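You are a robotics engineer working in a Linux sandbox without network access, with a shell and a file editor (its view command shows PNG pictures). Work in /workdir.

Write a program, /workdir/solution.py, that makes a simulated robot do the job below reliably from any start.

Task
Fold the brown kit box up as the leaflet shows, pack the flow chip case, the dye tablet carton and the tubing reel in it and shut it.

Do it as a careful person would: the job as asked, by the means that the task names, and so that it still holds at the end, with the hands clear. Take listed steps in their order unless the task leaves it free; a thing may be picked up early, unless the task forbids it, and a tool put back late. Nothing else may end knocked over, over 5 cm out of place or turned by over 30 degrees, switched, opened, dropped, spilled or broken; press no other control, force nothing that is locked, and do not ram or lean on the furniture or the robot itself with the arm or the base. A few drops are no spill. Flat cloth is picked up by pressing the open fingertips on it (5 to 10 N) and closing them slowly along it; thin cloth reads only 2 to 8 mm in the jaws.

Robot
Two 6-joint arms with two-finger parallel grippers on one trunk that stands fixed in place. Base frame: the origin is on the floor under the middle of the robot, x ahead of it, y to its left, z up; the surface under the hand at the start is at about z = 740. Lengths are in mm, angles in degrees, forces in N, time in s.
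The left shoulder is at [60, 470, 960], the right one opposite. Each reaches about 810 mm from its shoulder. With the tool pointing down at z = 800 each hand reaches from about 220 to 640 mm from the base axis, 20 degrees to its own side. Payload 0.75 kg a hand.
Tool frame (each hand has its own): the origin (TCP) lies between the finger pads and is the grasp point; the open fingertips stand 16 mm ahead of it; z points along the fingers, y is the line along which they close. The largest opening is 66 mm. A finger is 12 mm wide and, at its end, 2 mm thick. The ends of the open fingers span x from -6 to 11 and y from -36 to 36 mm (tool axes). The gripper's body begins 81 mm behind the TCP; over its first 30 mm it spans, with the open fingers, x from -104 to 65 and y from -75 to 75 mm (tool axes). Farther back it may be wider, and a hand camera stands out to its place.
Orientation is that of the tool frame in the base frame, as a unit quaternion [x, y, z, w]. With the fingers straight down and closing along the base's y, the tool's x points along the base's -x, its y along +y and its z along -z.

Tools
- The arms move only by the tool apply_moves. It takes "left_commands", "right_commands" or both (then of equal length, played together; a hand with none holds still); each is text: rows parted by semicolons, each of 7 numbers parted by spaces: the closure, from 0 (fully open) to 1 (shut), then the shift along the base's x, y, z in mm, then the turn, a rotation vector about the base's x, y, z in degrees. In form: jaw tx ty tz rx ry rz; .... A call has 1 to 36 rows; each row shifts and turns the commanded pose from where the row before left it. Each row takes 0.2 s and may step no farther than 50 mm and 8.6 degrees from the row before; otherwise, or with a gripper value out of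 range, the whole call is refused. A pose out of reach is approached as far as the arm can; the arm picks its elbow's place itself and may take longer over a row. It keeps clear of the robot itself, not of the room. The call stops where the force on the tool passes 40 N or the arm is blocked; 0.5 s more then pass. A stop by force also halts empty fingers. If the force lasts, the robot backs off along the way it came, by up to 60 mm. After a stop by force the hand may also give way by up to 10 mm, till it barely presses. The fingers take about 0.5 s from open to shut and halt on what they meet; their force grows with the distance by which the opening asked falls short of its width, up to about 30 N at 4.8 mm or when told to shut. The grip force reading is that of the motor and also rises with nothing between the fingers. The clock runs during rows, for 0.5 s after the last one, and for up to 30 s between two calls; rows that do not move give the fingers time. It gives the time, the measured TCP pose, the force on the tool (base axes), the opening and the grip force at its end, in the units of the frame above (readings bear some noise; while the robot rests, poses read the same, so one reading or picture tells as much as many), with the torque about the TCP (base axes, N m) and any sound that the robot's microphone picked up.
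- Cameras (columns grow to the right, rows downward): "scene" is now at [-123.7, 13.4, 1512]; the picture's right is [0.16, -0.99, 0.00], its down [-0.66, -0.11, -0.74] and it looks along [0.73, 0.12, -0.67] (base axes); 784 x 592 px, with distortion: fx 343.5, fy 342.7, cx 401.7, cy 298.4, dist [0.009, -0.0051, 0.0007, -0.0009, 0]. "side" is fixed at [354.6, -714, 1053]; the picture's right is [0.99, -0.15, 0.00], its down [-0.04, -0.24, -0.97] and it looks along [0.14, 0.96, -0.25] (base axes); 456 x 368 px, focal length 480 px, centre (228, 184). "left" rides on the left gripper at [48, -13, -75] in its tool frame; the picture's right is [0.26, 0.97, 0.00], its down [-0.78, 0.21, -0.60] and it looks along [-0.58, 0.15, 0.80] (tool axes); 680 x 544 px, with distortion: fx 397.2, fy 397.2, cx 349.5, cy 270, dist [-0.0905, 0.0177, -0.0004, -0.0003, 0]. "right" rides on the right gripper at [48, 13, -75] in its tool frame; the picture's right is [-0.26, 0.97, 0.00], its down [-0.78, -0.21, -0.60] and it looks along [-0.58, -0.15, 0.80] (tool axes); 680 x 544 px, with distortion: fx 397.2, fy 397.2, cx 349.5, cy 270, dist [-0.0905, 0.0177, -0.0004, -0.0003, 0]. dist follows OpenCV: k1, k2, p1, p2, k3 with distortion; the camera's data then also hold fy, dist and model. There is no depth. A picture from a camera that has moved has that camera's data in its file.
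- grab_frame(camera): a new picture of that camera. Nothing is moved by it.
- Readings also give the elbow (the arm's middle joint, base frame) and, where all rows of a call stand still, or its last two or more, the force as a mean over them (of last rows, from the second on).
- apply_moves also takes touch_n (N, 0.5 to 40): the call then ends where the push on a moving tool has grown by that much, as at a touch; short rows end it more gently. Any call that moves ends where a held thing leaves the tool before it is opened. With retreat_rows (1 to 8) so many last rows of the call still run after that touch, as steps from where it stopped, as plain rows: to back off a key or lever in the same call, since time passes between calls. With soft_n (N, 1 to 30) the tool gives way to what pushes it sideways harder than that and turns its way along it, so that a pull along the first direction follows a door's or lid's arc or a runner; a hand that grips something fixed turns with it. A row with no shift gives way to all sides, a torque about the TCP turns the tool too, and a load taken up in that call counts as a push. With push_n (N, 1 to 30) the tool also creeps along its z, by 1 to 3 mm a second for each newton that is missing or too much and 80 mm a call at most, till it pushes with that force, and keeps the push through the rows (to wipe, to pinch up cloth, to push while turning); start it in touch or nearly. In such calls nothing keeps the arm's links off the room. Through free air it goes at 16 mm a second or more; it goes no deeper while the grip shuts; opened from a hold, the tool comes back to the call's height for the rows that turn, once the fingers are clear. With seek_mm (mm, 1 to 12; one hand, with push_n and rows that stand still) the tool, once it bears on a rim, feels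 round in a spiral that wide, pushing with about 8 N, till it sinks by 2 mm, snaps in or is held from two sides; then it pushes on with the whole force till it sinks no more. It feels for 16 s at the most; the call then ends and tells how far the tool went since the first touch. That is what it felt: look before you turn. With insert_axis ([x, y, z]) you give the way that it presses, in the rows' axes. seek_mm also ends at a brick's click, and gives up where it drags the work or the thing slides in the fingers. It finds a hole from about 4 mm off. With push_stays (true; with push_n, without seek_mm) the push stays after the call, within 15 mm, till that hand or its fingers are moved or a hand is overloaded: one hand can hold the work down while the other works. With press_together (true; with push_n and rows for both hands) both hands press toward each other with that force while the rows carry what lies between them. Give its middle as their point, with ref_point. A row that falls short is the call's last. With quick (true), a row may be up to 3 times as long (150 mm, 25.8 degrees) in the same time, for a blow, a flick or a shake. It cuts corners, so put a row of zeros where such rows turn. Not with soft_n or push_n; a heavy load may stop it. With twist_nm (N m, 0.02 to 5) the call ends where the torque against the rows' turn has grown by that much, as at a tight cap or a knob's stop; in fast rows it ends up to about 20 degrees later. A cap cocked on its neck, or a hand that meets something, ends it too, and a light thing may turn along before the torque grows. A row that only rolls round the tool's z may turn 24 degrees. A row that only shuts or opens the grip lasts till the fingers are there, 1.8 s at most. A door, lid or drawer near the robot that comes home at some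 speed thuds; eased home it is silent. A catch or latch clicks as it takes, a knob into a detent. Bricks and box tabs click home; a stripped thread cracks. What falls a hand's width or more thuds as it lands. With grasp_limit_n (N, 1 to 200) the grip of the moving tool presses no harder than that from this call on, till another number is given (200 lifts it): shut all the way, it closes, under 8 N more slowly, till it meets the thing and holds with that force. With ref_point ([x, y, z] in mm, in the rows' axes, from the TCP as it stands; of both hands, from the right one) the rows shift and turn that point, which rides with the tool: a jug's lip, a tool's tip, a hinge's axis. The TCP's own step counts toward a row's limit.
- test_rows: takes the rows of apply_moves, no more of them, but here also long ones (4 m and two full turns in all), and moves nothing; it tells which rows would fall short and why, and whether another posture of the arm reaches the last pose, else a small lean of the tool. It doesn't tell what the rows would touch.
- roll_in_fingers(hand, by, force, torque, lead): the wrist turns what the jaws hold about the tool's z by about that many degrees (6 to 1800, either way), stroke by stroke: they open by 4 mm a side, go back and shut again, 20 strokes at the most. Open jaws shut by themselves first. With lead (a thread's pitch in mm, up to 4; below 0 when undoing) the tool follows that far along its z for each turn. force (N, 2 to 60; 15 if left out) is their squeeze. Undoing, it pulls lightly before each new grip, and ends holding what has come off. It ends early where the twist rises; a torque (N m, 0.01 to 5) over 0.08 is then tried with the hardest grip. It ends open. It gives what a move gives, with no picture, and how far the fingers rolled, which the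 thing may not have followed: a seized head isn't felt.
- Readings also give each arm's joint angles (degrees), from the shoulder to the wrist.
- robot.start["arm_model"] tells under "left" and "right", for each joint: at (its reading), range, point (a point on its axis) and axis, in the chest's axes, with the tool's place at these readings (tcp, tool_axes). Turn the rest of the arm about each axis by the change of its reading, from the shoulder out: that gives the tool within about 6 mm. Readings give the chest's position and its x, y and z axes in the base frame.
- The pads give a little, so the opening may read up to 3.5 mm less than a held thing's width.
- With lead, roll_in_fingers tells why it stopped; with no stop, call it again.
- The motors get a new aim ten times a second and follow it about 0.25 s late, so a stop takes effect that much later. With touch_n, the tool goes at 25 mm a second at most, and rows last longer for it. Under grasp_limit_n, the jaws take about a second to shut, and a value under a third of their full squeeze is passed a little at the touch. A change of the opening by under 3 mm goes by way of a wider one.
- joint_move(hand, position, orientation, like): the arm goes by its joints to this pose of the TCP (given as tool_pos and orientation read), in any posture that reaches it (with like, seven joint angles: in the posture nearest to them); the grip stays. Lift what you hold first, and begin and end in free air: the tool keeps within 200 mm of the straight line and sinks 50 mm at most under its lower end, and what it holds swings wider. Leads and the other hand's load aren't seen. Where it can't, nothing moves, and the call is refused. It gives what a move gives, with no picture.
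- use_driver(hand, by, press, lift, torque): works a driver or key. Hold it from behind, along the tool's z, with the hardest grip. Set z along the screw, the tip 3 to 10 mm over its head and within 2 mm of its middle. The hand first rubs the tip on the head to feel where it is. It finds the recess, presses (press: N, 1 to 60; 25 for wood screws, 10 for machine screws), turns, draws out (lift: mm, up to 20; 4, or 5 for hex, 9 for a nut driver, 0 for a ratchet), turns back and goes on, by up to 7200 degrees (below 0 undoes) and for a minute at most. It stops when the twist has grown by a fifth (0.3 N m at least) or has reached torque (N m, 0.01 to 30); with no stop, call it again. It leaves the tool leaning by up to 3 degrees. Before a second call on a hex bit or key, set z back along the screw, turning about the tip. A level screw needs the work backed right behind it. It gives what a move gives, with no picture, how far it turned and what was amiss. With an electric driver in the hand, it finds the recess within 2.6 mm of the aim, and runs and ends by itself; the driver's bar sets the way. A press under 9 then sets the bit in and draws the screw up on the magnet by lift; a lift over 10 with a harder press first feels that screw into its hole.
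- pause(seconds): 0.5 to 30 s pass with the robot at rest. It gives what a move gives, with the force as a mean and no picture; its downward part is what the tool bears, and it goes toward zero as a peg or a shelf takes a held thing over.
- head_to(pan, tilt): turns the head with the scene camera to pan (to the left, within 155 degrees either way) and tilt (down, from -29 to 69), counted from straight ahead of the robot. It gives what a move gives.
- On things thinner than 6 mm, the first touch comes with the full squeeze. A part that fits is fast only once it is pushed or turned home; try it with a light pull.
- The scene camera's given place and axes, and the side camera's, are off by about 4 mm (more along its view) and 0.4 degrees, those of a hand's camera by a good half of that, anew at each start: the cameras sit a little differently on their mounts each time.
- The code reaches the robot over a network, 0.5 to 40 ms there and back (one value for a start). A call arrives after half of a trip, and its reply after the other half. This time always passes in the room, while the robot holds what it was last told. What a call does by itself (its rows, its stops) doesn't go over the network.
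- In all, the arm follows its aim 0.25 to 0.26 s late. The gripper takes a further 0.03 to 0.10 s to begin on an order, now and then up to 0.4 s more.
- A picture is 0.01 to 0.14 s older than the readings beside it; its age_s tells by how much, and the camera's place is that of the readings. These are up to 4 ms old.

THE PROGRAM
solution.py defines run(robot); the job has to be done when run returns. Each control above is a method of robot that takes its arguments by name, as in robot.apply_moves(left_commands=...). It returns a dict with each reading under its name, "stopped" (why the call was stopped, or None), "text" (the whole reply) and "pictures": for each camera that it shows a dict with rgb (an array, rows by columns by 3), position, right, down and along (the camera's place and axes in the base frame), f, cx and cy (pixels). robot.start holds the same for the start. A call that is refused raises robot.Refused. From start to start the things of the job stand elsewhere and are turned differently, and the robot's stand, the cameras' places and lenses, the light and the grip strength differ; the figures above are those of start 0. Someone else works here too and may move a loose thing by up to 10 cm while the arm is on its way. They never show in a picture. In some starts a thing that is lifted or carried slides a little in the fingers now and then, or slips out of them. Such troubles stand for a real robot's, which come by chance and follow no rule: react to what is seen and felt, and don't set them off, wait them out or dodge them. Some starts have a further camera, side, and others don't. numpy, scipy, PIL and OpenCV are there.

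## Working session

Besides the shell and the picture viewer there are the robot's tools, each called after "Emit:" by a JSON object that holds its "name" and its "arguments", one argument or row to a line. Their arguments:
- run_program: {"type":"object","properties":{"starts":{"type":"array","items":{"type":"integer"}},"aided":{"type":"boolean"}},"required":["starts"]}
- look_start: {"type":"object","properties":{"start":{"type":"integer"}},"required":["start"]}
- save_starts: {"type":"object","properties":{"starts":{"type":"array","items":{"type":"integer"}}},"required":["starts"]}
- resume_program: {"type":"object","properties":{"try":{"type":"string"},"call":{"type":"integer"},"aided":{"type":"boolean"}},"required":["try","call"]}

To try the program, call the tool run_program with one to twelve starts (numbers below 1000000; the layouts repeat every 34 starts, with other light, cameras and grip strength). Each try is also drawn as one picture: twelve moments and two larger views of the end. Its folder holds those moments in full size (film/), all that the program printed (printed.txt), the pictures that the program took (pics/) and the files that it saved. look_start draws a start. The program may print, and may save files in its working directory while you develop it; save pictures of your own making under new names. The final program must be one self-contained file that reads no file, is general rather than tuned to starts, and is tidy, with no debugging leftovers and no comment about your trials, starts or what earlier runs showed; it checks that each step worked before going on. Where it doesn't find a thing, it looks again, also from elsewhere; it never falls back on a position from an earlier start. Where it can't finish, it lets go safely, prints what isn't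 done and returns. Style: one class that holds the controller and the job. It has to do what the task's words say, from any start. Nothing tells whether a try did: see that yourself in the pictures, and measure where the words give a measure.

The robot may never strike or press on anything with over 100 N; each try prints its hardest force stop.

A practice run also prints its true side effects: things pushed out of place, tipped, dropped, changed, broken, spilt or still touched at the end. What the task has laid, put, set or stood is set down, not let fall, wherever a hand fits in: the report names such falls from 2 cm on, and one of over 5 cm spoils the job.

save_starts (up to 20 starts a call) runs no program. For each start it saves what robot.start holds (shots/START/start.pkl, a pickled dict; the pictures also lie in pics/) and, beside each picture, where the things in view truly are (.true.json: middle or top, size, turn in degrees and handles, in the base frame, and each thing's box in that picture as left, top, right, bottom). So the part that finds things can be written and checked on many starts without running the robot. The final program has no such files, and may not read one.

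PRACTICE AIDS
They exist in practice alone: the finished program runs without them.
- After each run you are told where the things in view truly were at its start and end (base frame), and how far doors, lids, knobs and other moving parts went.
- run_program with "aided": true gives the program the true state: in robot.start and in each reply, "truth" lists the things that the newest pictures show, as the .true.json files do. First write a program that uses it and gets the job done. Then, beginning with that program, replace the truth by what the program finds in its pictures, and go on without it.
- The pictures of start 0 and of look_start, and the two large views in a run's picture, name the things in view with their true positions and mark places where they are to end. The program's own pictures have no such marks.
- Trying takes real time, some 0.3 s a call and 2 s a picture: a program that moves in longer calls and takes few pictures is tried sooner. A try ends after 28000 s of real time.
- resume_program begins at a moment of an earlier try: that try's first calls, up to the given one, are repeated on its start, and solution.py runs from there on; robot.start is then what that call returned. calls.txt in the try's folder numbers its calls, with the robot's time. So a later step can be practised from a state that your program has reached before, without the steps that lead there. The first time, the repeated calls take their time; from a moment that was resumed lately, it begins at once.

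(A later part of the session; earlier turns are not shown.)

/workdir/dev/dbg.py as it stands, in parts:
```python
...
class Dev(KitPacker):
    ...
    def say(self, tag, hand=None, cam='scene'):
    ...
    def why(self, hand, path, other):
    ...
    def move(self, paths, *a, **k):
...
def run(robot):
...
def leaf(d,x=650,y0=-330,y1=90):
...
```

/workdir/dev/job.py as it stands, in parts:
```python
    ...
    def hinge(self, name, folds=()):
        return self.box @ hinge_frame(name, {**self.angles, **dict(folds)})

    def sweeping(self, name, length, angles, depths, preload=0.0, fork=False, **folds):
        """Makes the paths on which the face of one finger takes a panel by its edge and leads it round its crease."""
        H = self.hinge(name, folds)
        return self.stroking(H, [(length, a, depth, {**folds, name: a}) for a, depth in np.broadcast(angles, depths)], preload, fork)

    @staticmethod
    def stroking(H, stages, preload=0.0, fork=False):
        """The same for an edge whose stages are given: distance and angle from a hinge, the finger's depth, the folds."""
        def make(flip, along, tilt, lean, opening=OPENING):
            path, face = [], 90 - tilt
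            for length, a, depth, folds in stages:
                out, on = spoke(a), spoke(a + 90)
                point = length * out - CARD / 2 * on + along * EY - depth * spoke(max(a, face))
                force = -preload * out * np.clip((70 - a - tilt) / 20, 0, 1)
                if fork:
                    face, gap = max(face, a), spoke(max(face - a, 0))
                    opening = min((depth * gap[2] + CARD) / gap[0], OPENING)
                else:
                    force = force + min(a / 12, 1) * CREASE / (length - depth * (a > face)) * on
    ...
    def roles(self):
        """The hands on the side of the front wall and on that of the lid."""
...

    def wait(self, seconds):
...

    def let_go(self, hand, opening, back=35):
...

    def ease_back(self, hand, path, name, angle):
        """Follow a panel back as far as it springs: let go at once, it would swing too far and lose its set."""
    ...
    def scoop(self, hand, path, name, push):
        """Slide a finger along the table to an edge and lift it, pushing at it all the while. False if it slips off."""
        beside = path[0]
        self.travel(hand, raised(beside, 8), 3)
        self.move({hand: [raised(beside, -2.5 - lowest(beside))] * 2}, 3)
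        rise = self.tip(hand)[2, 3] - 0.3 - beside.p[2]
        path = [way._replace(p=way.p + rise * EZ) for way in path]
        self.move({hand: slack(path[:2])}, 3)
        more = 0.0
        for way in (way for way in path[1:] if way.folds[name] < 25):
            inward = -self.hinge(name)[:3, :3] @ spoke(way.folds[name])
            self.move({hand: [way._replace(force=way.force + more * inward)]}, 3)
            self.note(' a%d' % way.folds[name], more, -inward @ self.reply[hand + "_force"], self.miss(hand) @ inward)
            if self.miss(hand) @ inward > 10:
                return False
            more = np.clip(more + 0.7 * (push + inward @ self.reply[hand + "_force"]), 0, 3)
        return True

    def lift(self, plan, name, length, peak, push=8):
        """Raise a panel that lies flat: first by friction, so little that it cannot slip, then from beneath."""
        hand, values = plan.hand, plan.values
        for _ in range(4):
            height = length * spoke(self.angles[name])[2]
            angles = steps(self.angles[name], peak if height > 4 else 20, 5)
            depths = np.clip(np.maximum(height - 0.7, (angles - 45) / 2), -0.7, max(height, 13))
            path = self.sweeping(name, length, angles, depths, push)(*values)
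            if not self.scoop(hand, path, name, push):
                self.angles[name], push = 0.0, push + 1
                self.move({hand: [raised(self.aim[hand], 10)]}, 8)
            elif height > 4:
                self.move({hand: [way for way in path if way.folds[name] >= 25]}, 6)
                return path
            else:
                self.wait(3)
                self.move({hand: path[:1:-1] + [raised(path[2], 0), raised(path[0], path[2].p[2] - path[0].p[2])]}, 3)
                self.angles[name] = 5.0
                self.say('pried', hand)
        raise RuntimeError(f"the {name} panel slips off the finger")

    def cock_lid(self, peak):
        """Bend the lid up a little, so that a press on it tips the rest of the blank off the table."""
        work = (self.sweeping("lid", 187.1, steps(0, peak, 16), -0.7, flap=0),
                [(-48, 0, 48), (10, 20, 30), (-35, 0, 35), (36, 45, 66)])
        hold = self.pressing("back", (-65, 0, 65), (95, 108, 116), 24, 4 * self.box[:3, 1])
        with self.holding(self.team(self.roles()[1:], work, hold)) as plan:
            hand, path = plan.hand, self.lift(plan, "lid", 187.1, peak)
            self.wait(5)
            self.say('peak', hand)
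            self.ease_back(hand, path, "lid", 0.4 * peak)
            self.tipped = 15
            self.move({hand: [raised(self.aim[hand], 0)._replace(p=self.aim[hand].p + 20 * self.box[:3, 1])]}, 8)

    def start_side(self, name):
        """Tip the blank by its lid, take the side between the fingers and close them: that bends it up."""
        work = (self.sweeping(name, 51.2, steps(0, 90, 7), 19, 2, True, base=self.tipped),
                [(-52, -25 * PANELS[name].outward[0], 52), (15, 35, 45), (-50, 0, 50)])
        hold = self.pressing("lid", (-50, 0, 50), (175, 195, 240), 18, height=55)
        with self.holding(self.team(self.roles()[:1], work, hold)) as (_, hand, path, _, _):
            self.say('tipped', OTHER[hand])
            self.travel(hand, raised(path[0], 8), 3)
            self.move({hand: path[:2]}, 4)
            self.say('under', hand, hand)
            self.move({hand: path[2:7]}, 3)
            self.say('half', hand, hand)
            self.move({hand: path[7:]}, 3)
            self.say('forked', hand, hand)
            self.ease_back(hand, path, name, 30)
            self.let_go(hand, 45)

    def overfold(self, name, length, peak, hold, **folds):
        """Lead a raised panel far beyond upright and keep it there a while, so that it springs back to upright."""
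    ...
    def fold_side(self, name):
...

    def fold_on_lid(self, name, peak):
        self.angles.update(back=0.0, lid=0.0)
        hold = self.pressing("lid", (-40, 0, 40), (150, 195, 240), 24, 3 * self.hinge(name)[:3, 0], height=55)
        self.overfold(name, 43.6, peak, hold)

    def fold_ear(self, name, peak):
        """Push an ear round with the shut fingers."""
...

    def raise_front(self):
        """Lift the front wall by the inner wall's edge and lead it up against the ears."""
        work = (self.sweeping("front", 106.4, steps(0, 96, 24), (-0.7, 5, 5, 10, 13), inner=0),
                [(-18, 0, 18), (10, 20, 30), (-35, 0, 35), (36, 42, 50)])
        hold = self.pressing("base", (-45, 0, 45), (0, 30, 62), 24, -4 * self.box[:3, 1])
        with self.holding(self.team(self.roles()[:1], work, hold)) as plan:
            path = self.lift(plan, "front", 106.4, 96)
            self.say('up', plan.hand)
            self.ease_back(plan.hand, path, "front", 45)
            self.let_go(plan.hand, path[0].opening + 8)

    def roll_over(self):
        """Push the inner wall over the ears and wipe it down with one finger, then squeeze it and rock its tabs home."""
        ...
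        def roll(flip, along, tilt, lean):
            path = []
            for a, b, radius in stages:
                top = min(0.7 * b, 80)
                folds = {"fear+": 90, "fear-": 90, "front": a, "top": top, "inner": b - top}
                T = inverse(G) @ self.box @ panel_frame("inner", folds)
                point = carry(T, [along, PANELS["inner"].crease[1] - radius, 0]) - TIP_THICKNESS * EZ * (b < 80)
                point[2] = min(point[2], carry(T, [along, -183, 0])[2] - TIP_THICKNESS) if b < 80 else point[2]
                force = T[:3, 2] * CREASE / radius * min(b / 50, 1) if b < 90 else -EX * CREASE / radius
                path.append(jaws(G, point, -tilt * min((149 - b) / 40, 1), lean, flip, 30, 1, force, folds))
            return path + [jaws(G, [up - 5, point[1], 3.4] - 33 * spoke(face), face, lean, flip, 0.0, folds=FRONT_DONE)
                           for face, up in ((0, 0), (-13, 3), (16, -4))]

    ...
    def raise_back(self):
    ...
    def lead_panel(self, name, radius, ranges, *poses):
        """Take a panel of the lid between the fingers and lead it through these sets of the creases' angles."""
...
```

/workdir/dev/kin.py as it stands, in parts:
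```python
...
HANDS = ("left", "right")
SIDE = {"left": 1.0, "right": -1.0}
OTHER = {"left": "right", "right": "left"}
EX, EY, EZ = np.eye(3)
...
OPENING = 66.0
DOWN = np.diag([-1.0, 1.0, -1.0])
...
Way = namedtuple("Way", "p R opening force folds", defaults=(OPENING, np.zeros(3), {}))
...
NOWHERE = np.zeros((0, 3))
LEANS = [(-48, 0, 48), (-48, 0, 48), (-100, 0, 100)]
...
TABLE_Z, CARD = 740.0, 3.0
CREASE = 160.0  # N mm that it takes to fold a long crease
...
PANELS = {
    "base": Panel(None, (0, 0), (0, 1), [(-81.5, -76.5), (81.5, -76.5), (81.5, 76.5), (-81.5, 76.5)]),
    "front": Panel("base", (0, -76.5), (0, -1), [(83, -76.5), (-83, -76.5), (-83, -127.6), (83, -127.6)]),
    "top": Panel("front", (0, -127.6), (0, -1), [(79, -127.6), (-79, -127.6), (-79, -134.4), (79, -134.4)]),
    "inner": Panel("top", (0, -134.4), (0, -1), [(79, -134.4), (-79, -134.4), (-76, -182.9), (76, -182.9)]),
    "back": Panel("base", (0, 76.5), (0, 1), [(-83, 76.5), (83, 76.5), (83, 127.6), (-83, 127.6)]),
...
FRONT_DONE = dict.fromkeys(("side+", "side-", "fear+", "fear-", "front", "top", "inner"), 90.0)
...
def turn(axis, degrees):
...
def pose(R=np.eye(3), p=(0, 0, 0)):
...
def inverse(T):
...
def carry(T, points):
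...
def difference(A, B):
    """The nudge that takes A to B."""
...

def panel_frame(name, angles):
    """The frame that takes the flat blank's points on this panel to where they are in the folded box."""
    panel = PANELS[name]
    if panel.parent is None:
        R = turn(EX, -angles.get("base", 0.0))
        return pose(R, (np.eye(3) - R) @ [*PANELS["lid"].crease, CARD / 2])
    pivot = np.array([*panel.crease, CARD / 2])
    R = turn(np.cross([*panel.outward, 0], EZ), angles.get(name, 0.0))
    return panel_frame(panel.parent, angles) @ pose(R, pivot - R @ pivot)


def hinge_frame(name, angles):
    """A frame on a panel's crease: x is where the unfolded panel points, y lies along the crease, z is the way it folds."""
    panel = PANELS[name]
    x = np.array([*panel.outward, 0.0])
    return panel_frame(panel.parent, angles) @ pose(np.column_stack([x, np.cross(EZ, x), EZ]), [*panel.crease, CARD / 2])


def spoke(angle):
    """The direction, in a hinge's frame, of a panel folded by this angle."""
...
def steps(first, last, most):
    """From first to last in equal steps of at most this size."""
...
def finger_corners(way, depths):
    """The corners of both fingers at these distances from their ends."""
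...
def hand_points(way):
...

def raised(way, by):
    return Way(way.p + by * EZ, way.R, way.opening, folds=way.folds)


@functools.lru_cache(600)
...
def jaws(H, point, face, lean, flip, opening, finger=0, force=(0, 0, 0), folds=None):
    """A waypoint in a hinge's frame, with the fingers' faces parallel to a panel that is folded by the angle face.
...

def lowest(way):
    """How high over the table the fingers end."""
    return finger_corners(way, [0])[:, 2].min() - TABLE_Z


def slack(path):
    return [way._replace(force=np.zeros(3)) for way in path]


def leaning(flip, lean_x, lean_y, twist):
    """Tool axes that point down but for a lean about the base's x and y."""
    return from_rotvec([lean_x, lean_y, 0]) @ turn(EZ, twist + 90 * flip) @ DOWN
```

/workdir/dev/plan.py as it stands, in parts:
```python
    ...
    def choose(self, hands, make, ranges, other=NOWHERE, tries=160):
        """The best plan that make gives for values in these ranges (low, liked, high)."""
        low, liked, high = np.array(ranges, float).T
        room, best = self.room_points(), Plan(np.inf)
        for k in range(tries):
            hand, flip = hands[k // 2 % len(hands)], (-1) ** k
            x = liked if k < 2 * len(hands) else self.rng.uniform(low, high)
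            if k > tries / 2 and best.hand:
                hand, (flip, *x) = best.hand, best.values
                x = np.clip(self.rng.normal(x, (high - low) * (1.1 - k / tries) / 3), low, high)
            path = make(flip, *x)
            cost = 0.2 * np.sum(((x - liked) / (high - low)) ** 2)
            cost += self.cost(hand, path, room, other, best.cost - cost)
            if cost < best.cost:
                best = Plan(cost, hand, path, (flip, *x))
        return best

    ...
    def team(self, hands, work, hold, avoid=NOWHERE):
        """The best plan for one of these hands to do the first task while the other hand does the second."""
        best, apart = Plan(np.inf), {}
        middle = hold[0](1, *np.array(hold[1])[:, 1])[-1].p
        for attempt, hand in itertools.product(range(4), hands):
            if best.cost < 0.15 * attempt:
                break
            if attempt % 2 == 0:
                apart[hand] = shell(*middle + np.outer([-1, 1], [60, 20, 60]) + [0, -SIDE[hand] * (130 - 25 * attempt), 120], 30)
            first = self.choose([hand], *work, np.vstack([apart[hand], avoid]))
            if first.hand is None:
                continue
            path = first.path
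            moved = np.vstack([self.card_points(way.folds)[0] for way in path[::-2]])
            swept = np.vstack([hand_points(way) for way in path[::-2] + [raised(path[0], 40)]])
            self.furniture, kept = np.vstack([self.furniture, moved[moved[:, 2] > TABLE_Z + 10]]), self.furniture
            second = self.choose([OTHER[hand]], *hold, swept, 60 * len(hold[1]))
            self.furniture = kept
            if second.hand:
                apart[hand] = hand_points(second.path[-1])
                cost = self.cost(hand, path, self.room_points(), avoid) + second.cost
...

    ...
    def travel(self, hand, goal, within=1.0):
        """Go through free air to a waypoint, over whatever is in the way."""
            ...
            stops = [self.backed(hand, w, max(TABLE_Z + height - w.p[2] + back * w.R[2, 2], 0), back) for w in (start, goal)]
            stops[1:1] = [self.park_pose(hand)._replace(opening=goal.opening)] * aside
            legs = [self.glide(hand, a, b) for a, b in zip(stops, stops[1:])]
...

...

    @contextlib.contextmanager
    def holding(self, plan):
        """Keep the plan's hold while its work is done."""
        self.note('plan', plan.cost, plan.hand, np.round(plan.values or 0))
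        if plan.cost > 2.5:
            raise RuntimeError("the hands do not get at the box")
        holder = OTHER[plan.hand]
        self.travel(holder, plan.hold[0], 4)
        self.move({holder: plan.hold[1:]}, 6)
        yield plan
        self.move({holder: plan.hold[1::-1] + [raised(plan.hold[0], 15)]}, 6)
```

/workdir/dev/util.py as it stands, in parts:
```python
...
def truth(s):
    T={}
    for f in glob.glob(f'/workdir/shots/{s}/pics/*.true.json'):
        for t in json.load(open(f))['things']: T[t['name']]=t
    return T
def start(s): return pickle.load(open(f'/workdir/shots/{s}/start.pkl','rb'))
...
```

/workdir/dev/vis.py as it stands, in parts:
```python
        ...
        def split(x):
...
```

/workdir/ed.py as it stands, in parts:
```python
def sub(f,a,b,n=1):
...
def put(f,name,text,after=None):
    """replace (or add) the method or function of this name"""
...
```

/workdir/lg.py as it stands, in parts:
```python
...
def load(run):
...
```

View /tmp/m.png

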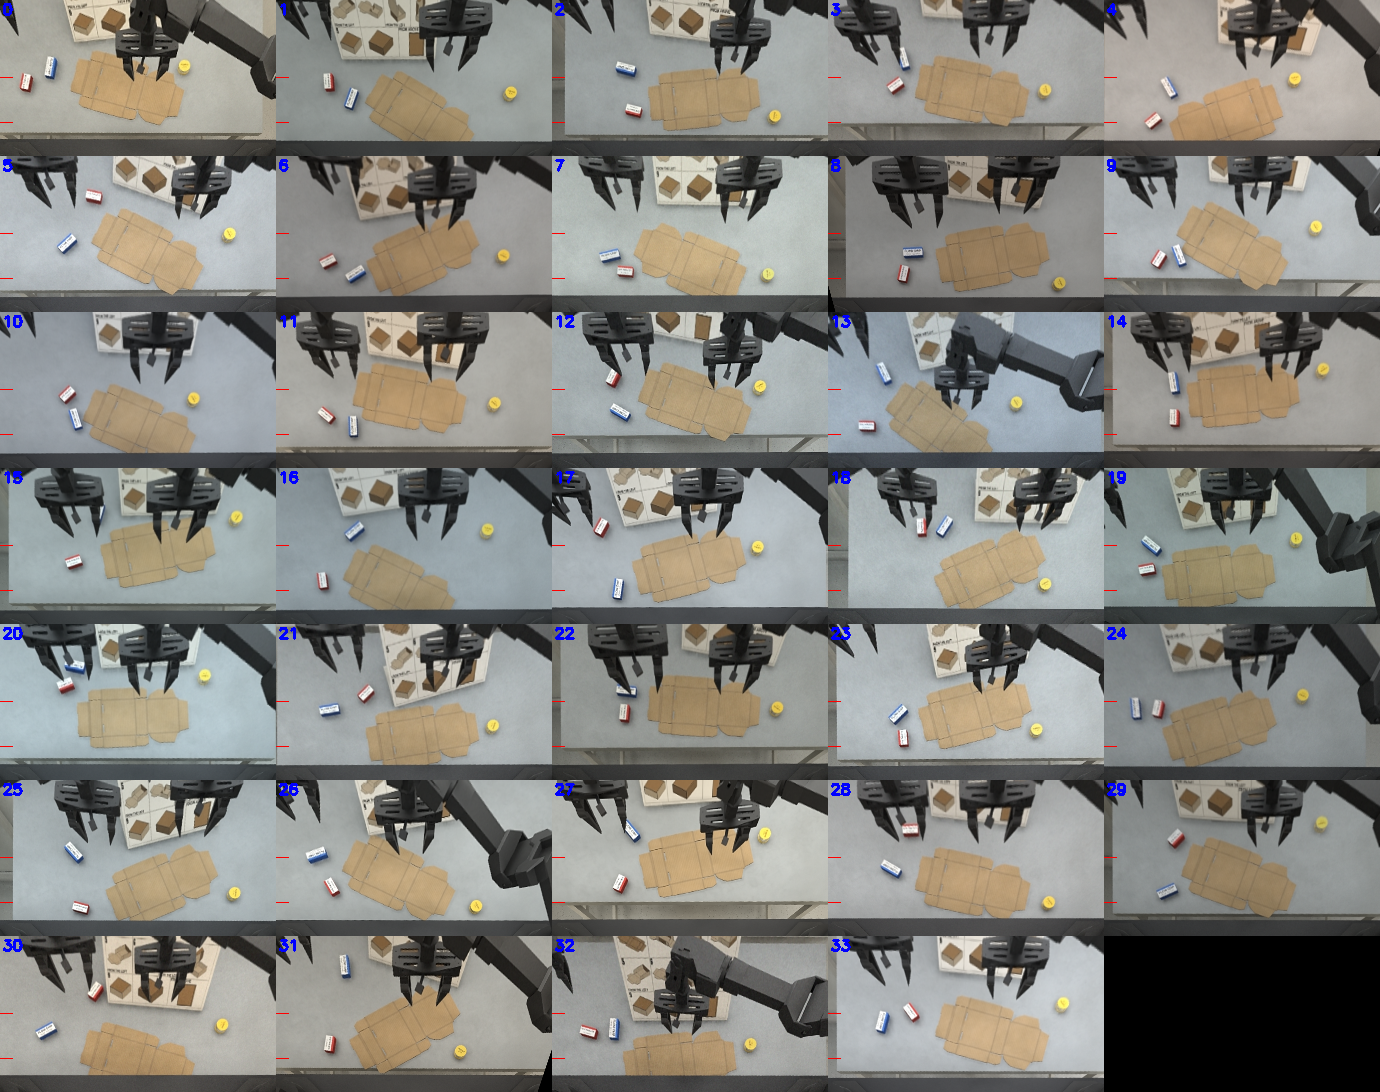

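```bash
cd /workdir && cat lib.py; python3 - <<'EOF'
import sys; sys.path.insert(0,'dev')
from util import *
print(sorted(k for k in truth(0) if not k.startswith('brown kit box ')))
for s in range(34):
    T=truth(s); print(s,' | '.join('%d %d y%d'%(*T[k]['centre'][:2],T[k]['yaw']%360) if k in T else '-' for k in ('brown kit box','flow chip case','dye tablet carton','tubing reel')), 'S'*('side' in start(s)['pictures']))
EOF
```

```text
import pickle,glob,sys
exec(open('/workdir/dev/kin.py').read())
np.set_printoptions(precision=2,suppress=True,linewidth=200)
def scatter(panels,out,cols=3,size=(420,320)):
    W,H=size; im=np.full((H*((len(panels)+cols-1)//cols),W*cols,3),255,np.uint8)
    for i,(title,series) in enumerate(panels):
        v=im[H*(i//cols):H*(i//cols+1),W*(i%cols):W*(i%cols+1)]
        P=np.vstack(series); lo,hi=P.min(0),P.max(0); hi=np.maximum(hi,lo+1e-6)
        f=lambda p:tuple(((np.array(p)-lo)/(hi-lo)*[W-30,-(H-40)]+[15,H-15]).astype(int).tolist())
        cv2.line(v,f((lo[0],0)),f((hi[0],0)),(200,200,200)); cv2.line(v,f((0,lo[1])),f((0,hi[1])),(200,200,200))
        for s,c in zip(series,[(255,0,0),(0,0,255),(0,150,0),(0,0,0),(200,0,200),(0,170,220)]*5):
            for p in s: cv2.circle(v,f(p),2,c,-1)
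        cv2.putText(v,'%s x %.2f..%.2f y %.2f..%.2f'%(title,lo[0],hi[0],lo[1],hi[1]),(5,14),0,.42,(0,0,0))
    cv2.imwrite(out,im)
def jac(hand,q):
    F=np.array(arm_frames(hand,q)); ax=np.einsum("nij,nj->ni",F[:6,:3,:3],JOINT_AXES)
    return np.hstack([np.cross(ax,F[6,:3,3]-F[:6,:3,3])/1000,ax])
['brown kit box', 'dye tablet carton', 'flow chip case', 'tubing reel']
0 463 105 y165 | 533 386 y170 | 466 496 y349 | 538 -210 y270 S
1 366 23 y149 | 406 277 y341 | 480 377 y184 | 431 -431 y252 S
2 409 7 y186 | 539 295 y75 | 351 259 y76 | 324 -370 y352 S
3 450 32 y168 | 578 276 y16 | 460 310 y306 | 434 -351 y196 S
4 340 18 y19 | 450 328 y209 | 303 400 y310 | 484 -228 y280 S
5 444 14 y153 | 451 316 y313 | 659 196 y258 | 485 -401 y27 S
6 382 20 y203 | 316 262 y122 | 374 384 y296 | 387 -392 y65 S
7 347 -63 y338 | 396 352 y284 | 325 283 y265 | 309 -350 y3 S
8 395 -67 y190 | 415 224 y273 | 320 267 y347 | 276 -424 y202 S
9 470 89 y152 | 391 271 y21 | 374 359 y329 | 521 -333 y34 S
10 365 40 y157 | 366 267 y17 | 476 302 y314 | 453 -258 y31 S
11 476 87 y168 | 333 276 y2 | 384 395 y230 | 431 -352 y50 S
12 464 38 y160 | 395 312 y59 | 550 342 y153 | 503 -309 y301 S
13 369 161 y144 | 567 355 y25 | 335 429 y269 | 433 -231 y31 S
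14 468 54 y186 | 517 297 y189 | 362 295 y179 | 574 -363 y126 S
15 469 -25 y191 | 642 176 y345 | 427 284 y289 | 619 -429 y147 S
16 348 130 y154 | 569 272 y310 | 346 414 y8 | 565 -316 y253 S
17 399 62 y194 | 298 317 y352 | 571 390 y331 | 479 -303 y74 S
18 370 -55 y204 | 583 93 y327 | 578 195 y183 | 324 -356 y302 S
19 353 159 y187 | 486 393 y51 | 382 411 y280 | 514 -248 y7 S
20 430 89 y183 | 652 282 y77 | 567 323 y111 | 606 -294 y89 S
21 341 31 y189 | 463 383 y280 | 534 221 y315 | 384 -342 y160 S
22 483 0 y176 | 544 278 y263 | 445 287 y174 | 461 -384 y54 S
23 448 13 y194 | 445 296 y315 | 337 274 y4 | 369 -320 y280 S
24 373 152 y198 | 469 462 y5 | 467 361 y167 | 528 -276 y65 S
25 362 -43 y203 | 522 296 y43 | 275 263 y255 | 338 -422 y175 S
26 430 128 y155 | 502 433 y110 | 360 366 y30 | 275 -269 y206 S
27 470 31 y192 | 606 257 y219 | 373 306 y154 | 586 -333 y162 S
28 382 32 y168 | 432 329 y60 | 602 243 y273 | 282 -362 y218 S
29 426 74 y160 | 342 331 y294 | 573 291 y136 | 638 -347 y101 S
30 300 67 y164 | 413 410 y299 | 584 190 y144 | 433 -365 y158 S
31 397 100 y209 | 695 312 y186 | 349 378 y172 | 317 -202 y237 S
32 275 108 y187 | 422 334 y176 | 409 446 y254 | 353 -269 y5 S
33 434 -61 y165 | 462 368 y165 | 506 239 y216 | 542 -435 y33 S
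```

```bash
cd /workdir && mkdir -p old && cp -r dev old/dev1 && cat > p.py <<'EOF'
from ed import *
put('kin','panel_frame','''
def panel_frame(name, angles):
    """The frame that takes the flat blank's points on this panel to where they are in the folded box.

    The base lies on the table, or the lid does if the angles say that the box is tipped."""
    panel = PANELS[name]
    if panel.parent is None:
        return inverse(panel_frame("lid", {**angles, "tipped": 0})) if angles.get("tipped") else np.eye(4)
    return panel_frame(panel.parent, angles) @ creased(name, angles.get(name, 0.0))


@functools.lru_cache(4000)
def creased(name, angle):
    panel = PANELS[name]
    pivot, R = np.array([*panel.crease, CARD / 2]), turn([panel.outward[1], -panel.outward[0], 0], angle)
    return pose(R, pivot - R @ pivot)
''')
put('kin','lowest','''
def lowest(way):
    """The height at which the fingers end."""
    return finger_corners(way, [0])[:, 2].min()


def placed(T, path):
    """A path that is given in the frame T, in the base frame."""
    return [way._replace(p=carry(T, way.p), R=T[:3, :3] @ way.R, force=T[:3, :3] @ way.force) for way in path]


def shifted(way, by):
    return Way(way.p + by, way.R, way.opening, folds=way.folds)


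def flat(x, y, z, yaw):
    return pose(turn(EZ, yaw), (x, y, z))


def heading(T):
    return math.degrees(math.atan2(T[1, 0], T[0, 0]))
''')
put('kin','raised','''
def raised(way, by):
    return shifted(way, by * EZ)
''')
put('ctl','park_pose','''
    @staticmethod
    def park_pose(hand):
        """Out of the way, with the hand's camera looking at the middle of the table."""
        return Way(np.array([340.0, SIDE[hand] * 350, 980]), turn(EZ, -105 * SIDE[hand]) @ DOWN)
''')
sub('plan','path = make(flip, *x)','path = placed(self.box, make(flip, *x))')
put('plan','pressing','''
    def pressing(self, panel, us, vs, force, against=np.zeros(3)):
        """A task: press shut fingers on a panel, within these ranges on the blank, till it lies on the table."""
        lifted = [self.angles["back"], self.angles["lid"] + 6] if panel == "lid" else [0, 0]
        stages = [{"tipped": 0, "back": a, "lid": b} for a, b in steps(lifted, [0, 0], 12) if b > 8]

        def make(flip, u, v, lean_x, lean_y, twist):
            way = Way(np.array([u, v, CARD]), leaning(flip, lean_x, lean_y, twist), 0.0)
            way = raised(way, CARD - lowest(way))
            down = [way._replace(p=carry(panel_frame(panel, folds), way.p), folds=folds) for folds in stages]
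            return [raised((down + [way])[0], 8), *down, way, way._replace(force=-force * EZ),
                    way._replace(force=against - force * EZ)]
        return make, [us, vs, *LEANS]
''')
sub('plan','middle = hold[0](1, *np.array(hold[1])[:, 1])[-1].p','middle = carry(self.box, hold[0](1, *np.array(hold[1])[:, 1])[-1].p)')
put('plan','holding','''
    @contextlib.contextmanager
    def holding(self, hands, work, hold, tipped=False):
        """Take hold of the box and keep it while one of these hands works; gives that hand, its path and its values."""
        lying = self.angles
        held = {**lying, "tipped": 1, "lid": lying["lid"] / 2} if tipped else lying
        plan = self.arrange(hands, work, hold, held)
        holder, before = OTHER[plan.hand], self.box
        self.travel(holder, plan.hold[0], 4)
        self.track(["scene", plan.hand])
        if np.abs(difference(before, self.box)).max() > 6:
            raise RuntimeError("the box has been moved")
        self.move({holder: plan.hold[1:]}, 6)
        self.angles = dict(held)
        self.track(["scene", plan.hand], ["lid"] * tipped)
        yield plan.hand, placed(self.box, work[0](*plan.values)), plan.values
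        self.move({holder: [way for way in plan.hold[::-1] if not way.force.any()]}, 6)
        self.angles["tipped"] = 0

    def arrange(self, hands, work, hold, held):
        lying, self.angles = self.angles, held
        plan = self.team(hands, work, hold)
        self.angles = lying
        return plan
''')
s=open('dev/job.py').read()
s=s.replace('return self.box @ hinge_frame(','return hinge_frame(').replace('inverse(G) @ self.box @ panel_frame','inverse(G) @ panel_frame')
import re
s=re.sub(r'self\.holding\(self\.team\((.*)\)\) as \(_, hand, (path|\(\*path, upright, out, inward\)), _, _\):',r'self.holding(\1) as (hand, \2, _):',s)
open('dev/job.py','w').write(s)
put('job','stroking','')
put('job','sweeping','''
    def sweeping(self, name, length, angles, depths, preload=0.0, fork=False, **folds):
        """Makes the paths on which the face of one finger takes a panel by its edge and leads it round its crease."""
        def make(flip, along, tilt, lean, opening=OPENING):
            H, path, face = self.hinge(name), [], 90 - tilt
            for a, depth in np.broadcast(angles, depths):
                out, on = spoke(a), spoke(a + 90)
                point = length * out - CARD / 2 * on + along * EY - depth * spoke(max(a, face))
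                force = -preload * out * np.clip((70 - a - tilt) / 20, 0, 1)
                if fork:
                    face, gap = max(face, a), spoke(max(face - a, 0))
                    opening = min((depth * gap[2] + CARD) / gap[0], OPENING)
                else:
                    force = force + min(a / 12, 1) * CREASE / (length - depth * (a > face)) * on
                path.append(jaws(H, point, face, lean, flip, opening, -1, force, {**folds, name: a}))
            return [shifted(path[0], 10 * H[:3, 0])] + path
        return make
''')
sub('job','raised(beside, -2.5 - lowest(beside))','raised(beside, self.box[2, 3] - 2.5 - lowest(beside))')
sub('job','inward = -self.hinge(name)[:3, :3]','inward = -(self.box @ self.hinge(name))[:3, :3]')
sub('job','def lift(self, plan, name','def lift(self, hand, values, name')
sub('job','        hand, values = plan.hand, plan.values\n','')
sub('job','path = self.sweeping(name, length, angles, depths, push)(*values)','path = placed(self.box, self.sweeping(name, length, angles, depths, push)(*values))')
put('job','cock_lid','''
    def cock_lid(self, peak=70):
        """Bend the lid up, so that a press on it tips the rest of the blank off the table."""
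        work = (self.sweeping("lid", 187.1, steps(0, peak, 16), -0.7, flap=0),
                [(-48, 0, 48), (10, 20, 30), (-35, 0, 35), (36, 45, 66)])
        hold = self.pressing("back", (-65, 0, 65), (90, 100, 110), 24, 4 * EY)
        with self.holding(self.roles()[1:], work, hold) as (hand, _, values):
            path = self.lift(hand, values, "lid", 187.1, peak)
            self.wait(5)
            self.say('peak', hand)
            self.ease_back(hand, path, "lid", 0.4 * peak)
            self.move({hand: [shifted(self.aim[hand], 20 * self.box[:3, 1])]}, 8)
''')
put('job','start_side','''
    def start_side(self, name):
        """Tip the blank by its lid, take the side between the fingers and close them: that bends it up."""
        work = (self.sweeping(name, 51.2, steps(0, 90, 7), 19, 2, True),
                [(-52, -25 * PANELS[name].outward[0], 52), (15, 35, 45), (-50, 0, 50)])
        hold = self.pressing("lid", (-50, 0, 50), (175, 195, 240), 18)
        with self.holding(self.roles()[:1], work, hold, tipped=True) as (hand, path, _):
            self.travel(hand, raised(path[0], 8), 3)
            self.move({hand: path}, 3)
            self.say('forked', hand)
            self.ease_back(hand, path, name, 30)
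            self.let_go(hand, 45)
''')
sub('job','self.holding(HANDS, work, hold) as (hand, path, _):\n            self.say(\'held\', OTHER[hand])\n            self.travel(hand, raised(path[0], 20), 3)','self.holding(HANDS, work, hold, tipped=PANELS[name].parent == "lid") as (hand, path, _):\n            self.travel(hand, raised(path[0], 20), 3)')
put('job','fold_on_lid','''
    def fold_on_lid(self, name, peak):
        self.overfold(name, 43.6, peak, self.pressing("lid", (-40, 0, 40), (150, 195, 240), 20, 2 * self.hinge(name, {"back": 0, "lid": 0})[:3, 0]))
''')
put('job','raise_front','''
    def raise_front(self):
        """Lift the front wall by the inner wall's edge and lead it up against the ears."""
        work = (self.sweeping("front", 106.4, steps(0, 96, 24), (-0.7, 5, 5, 10, 13), inner=0),
                [(-18, 0, 18), (10, 20, 30), (-35, 0, 35), (36, 42, 50)])
        hold = self.pressing("base", (-45, 0, 45), (0, 30, 62), 24, -4 * EY)
        with self.holding(self.roles()[:1], work, hold) as (hand, _, values):
            path = self.lift(hand, values, "front", 106.4, 96)
            self.say('up', hand)
            self.ease_back(hand, path, "front", 45)
            self.let_go(hand, path[0].opening + 8)
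''')
EOF
python3 p.py; cat > cmap.py <<'EOF'
# cost of every step for box poses: cmap.py leaflet_x "x,y,yaw ..." [steps]
import sys,os,pickle,numpy as np,multiprocessing as mp
src=''.join(open('dev/'+f+'.py').read() for f in ('kin','ctl','vis','plan','job','dbg'))
st=pickle.load(open('shots/2/start.pkl','rb')); os.chdir('/tmp/dry'); exec(src)
class R: Refused=Exception; start=st
class Got(Exception): pass
class D(Dev):
    def arrange(s,hands,work,hold,held):
        s.angles=held; p=s.team(hands,work,hold)
        raise Got(p.cost,(s.why(p.hand,p.path,hand_points(p.hold[-1]))+' | '+s.why(OTHER[p.hand],p.hold,NOWHERE)+' '+p.hand+str(np.round(p.values))) if p.hand else '')
S=lambda a:{'side+':a,'side-':a}; FD=dict(FRONT_DONE,lid=28); BE=dict(FD,**{'bear+':92,'bear-':92}); W=lambda a,b:{'wing+':a,'wing-':b}
STEPS={'cock':({},lambda d:d.cock_lid()),'s+':({'lid':38},lambda d:d.start_side('side+')),'s-':({'lid':32,'side+':35},lambda d:d.start_side('side-')),
'f+':(dict(S(35),lid=28),lambda d:d.fold_side('side+')),'f-':({'side+':83,'side-':35,'lid':28},lambda d:d.fold_side('side-')),
'e+':(dict(S(83),lid=28),lambda d:d.fold_ear('fear+',150)),'e-':({**S(83),'lid':28,'fear+':88},lambda d:d.fold_ear('fear-',150)),
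'fr':({**S(83),'lid':28,'fear+':88,'fear-':88},lambda d:d.raise_front()),'roll':({**S(83),'lid':28,'fear+':88,'fear-':88,'front':48,'top':10,'inner':8},lambda d:d.roll_over()),
'b+':(FD,lambda d:d.fold_ear('bear+',160)),'b-':({**FD,'bear+':92},lambda d:d.fold_ear('bear-',160)),
'W+':({**BE,**W(49,49),'flap':35},lambda d:d.fold_on_lid('wing+',152)),'W-':({**BE,**W(92,49),'flap':35,'lid':20},lambda d:d.fold_on_lid('wing-',152)),
'F':({**BE,**W(92,92),'flap':35,'lid':17},lambda d:d.fold_on_lid('flap',114)),'back':({**BE,**W(92,92),'flap':68,'lid':14},lambda d:d.raise_back())}
for t,A in (('l',{'lid':28}),('h',{'back':36,'lid':24})):
    for m,s in (('+',1),('-',-1)):
        STEPS[t+m]=({**BE,**A},lambda d,m=m,s=s:d.lead_panel('wing'+m,24,[np.sort([s*26,s*30,s*33]),np.sort([s*45,s*75,s*95])],{'wing'+m:90},{'wing'+m:50}))
    STEPS[t+'f']=({**BE,**A,**W(49,49)},lambda d:d.lead_panel('flap',20,[(-20,0,20),(-40,0,40)],{'back':5,'lid':20,'flap':75},{'back':5,'lid':20,'flap':40}))
names=sys.argv[3].split() if len(sys.argv)>3 else list(STEPS)
def job(p):
    out=[]
    for n in names:
        d=D(R); leaf(d,int(sys.argv[1]),-200,250); d.box=flat(p[0],p[1],740,p[2]); d.angles.update(STEPS[n][0])
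        try: STEPS[n][1](d)
        except Got as g: out.append(g.args)
    return out
P=[tuple(map(int,a.split(','))) for a in sys.argv[2].split()]
print(' '*12,' '.join(names))
for p,o in zip(P,mp.Pool(2).imap(job,P)):
    print(*p,':',' '.join('%d'%min(10*c,99) for c,w in o))
    if len(sys.argv)>4: print('\n'.join('   %s %s'%(n,w) for n,(c,w) in zip(names,o) if c>.5))
EOF
export OMP_NUM_THREADS=1; time python3 cmap.py 800 "330,70,180 360,70,180 390,70,180 420,70,180 375,30,180 375,110,180 375,70,165 375,70,195"
```

```text
             cock s+ s- f+ f- e+ e- fr roll b+ b- W+ W- F back l+ l- lf h+ h- hfmultiprocessing.pool.RemoteTraceback: 
"""
Traceback (most recent call last):
  File "/workdir/cmap.py", line 28, in job
    try: STEPS[n][1](d)
         ~~~~~~~~~~~^^^
  File "/workdir/cmap.py", line 12, in <lambda>
    STEPS={'cock':({},lambda d:d.cock_lid()),'s+':({'lid':38},lambda d:d.start_side('side+')),'s-':({'lid':32,'side+':35},lambda d:d.start_side('side-')),
                               ~~~~~~~~~~^^
  File "<string>", line 911, in cock_lid
TypeError: Dev.holding() takes 2 positional arguments but 4 were given
"""

The above exception was the direct cause of the following exception:

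Traceback (most recent call last):
  File "/workdir/cmap.py", line 33, in <module>
    for p,o in zip(P,mp.Pool(2).imap(job,P)):
               ~~~^^^^^^^^^^^^^^^^^^^^^^^^^^
TypeError: Dev.holding() takes 2 positional arguments but 4 were given

real	0m2.373s
user	0m1.764s
sys	0m0.343s
```

```bash
cd /workdir && python3 -c "
from ed import *
put('dbg','holding','')"; export OMP_NUM_THREADS=1; time python3 cmap.py 800 "330,70,180 360,70,180 390,70,180 420,70,180 375,30,180 375,110,180 375,70,165 375,70,195" 2>&1 | tail -12
```

```text
             cock s+ s- f+ f- e+ e- fr roll b+ b- W+ W- F back l+ l- lf h+ h- hf
330 70 180 : 0 34 0 46 1 10 4 0 7 2 1 38 2 2 3 24 0 0 0 0 1
360 70 180 : 0 16 1 16 0 6 6 0 7 1 1 10 2 3 3 13 0 0 1 1 1
390 70 180 : 0 1 1 4 4 6 9 1 7 2 1 5 3 2 3 2 0 0 1 3 1
420 70 180 : 0 0 2 1 4 3 13 0 7 2 1 6 3 3 3 0 1 0 1 7 1
375 30 180 : 0 1 1 9 1 7 5 0 7 3 1 12 5 5 3 6 0 0 1 1 1
375 110 180 : 0 1 0 8 4 5 11 0 7 1 1 5 1 3 3 6 0 0 1 4 1
375 70 165 : 0 0 4 1 4 9 4 0 7 3 2 26 1 1 3 57 0 0 0 0 1
375 70 195 : 0 7 0 1 2 1 99 1 7 1 3 4 4 3 3 0 5 0 0 11 1
real	6m7.150s
user	11m50.037s
sys	0m0.652s
```

```bash
cd /workdir; python3 - <<'EOF'
import json,glob,subprocess
L=[]
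for n in ('flow chip case','dye tablet carton','tubing reel'):
    c=[]
    for f in glob.glob('/workdir/shots/*/pics/*.true.json'):
        for t in json.load(open(f))['things']:
            if t['name']==n:
                b=t.get('box') or t.get('bbox'); 
                if 'side' not in f and b[0]>20 and b[1]>20 and b[2]<660 and b[3]<520: c.append(((b[2]-b[0])*(b[3]-b[1]),f,b))
    c.sort(reverse=True)
    for _,f,b in c[:7]:
        x,y=(b[0]+b[2])//2,(b[1]+b[3])//2; L.append('%s:%d,%d,%d,%d'%(f.replace('.true.json','.png'),x-55,y-55,x+55,y+55))
subprocess.run(['python3','mont.py','/tmp/m.png','7','1.6']+L)
EOF
```

```text
Traceback (most recent call last):
  File "<stdin>", line 9, in <module>
TypeError: 'NoneType' object is not subscriptable
```

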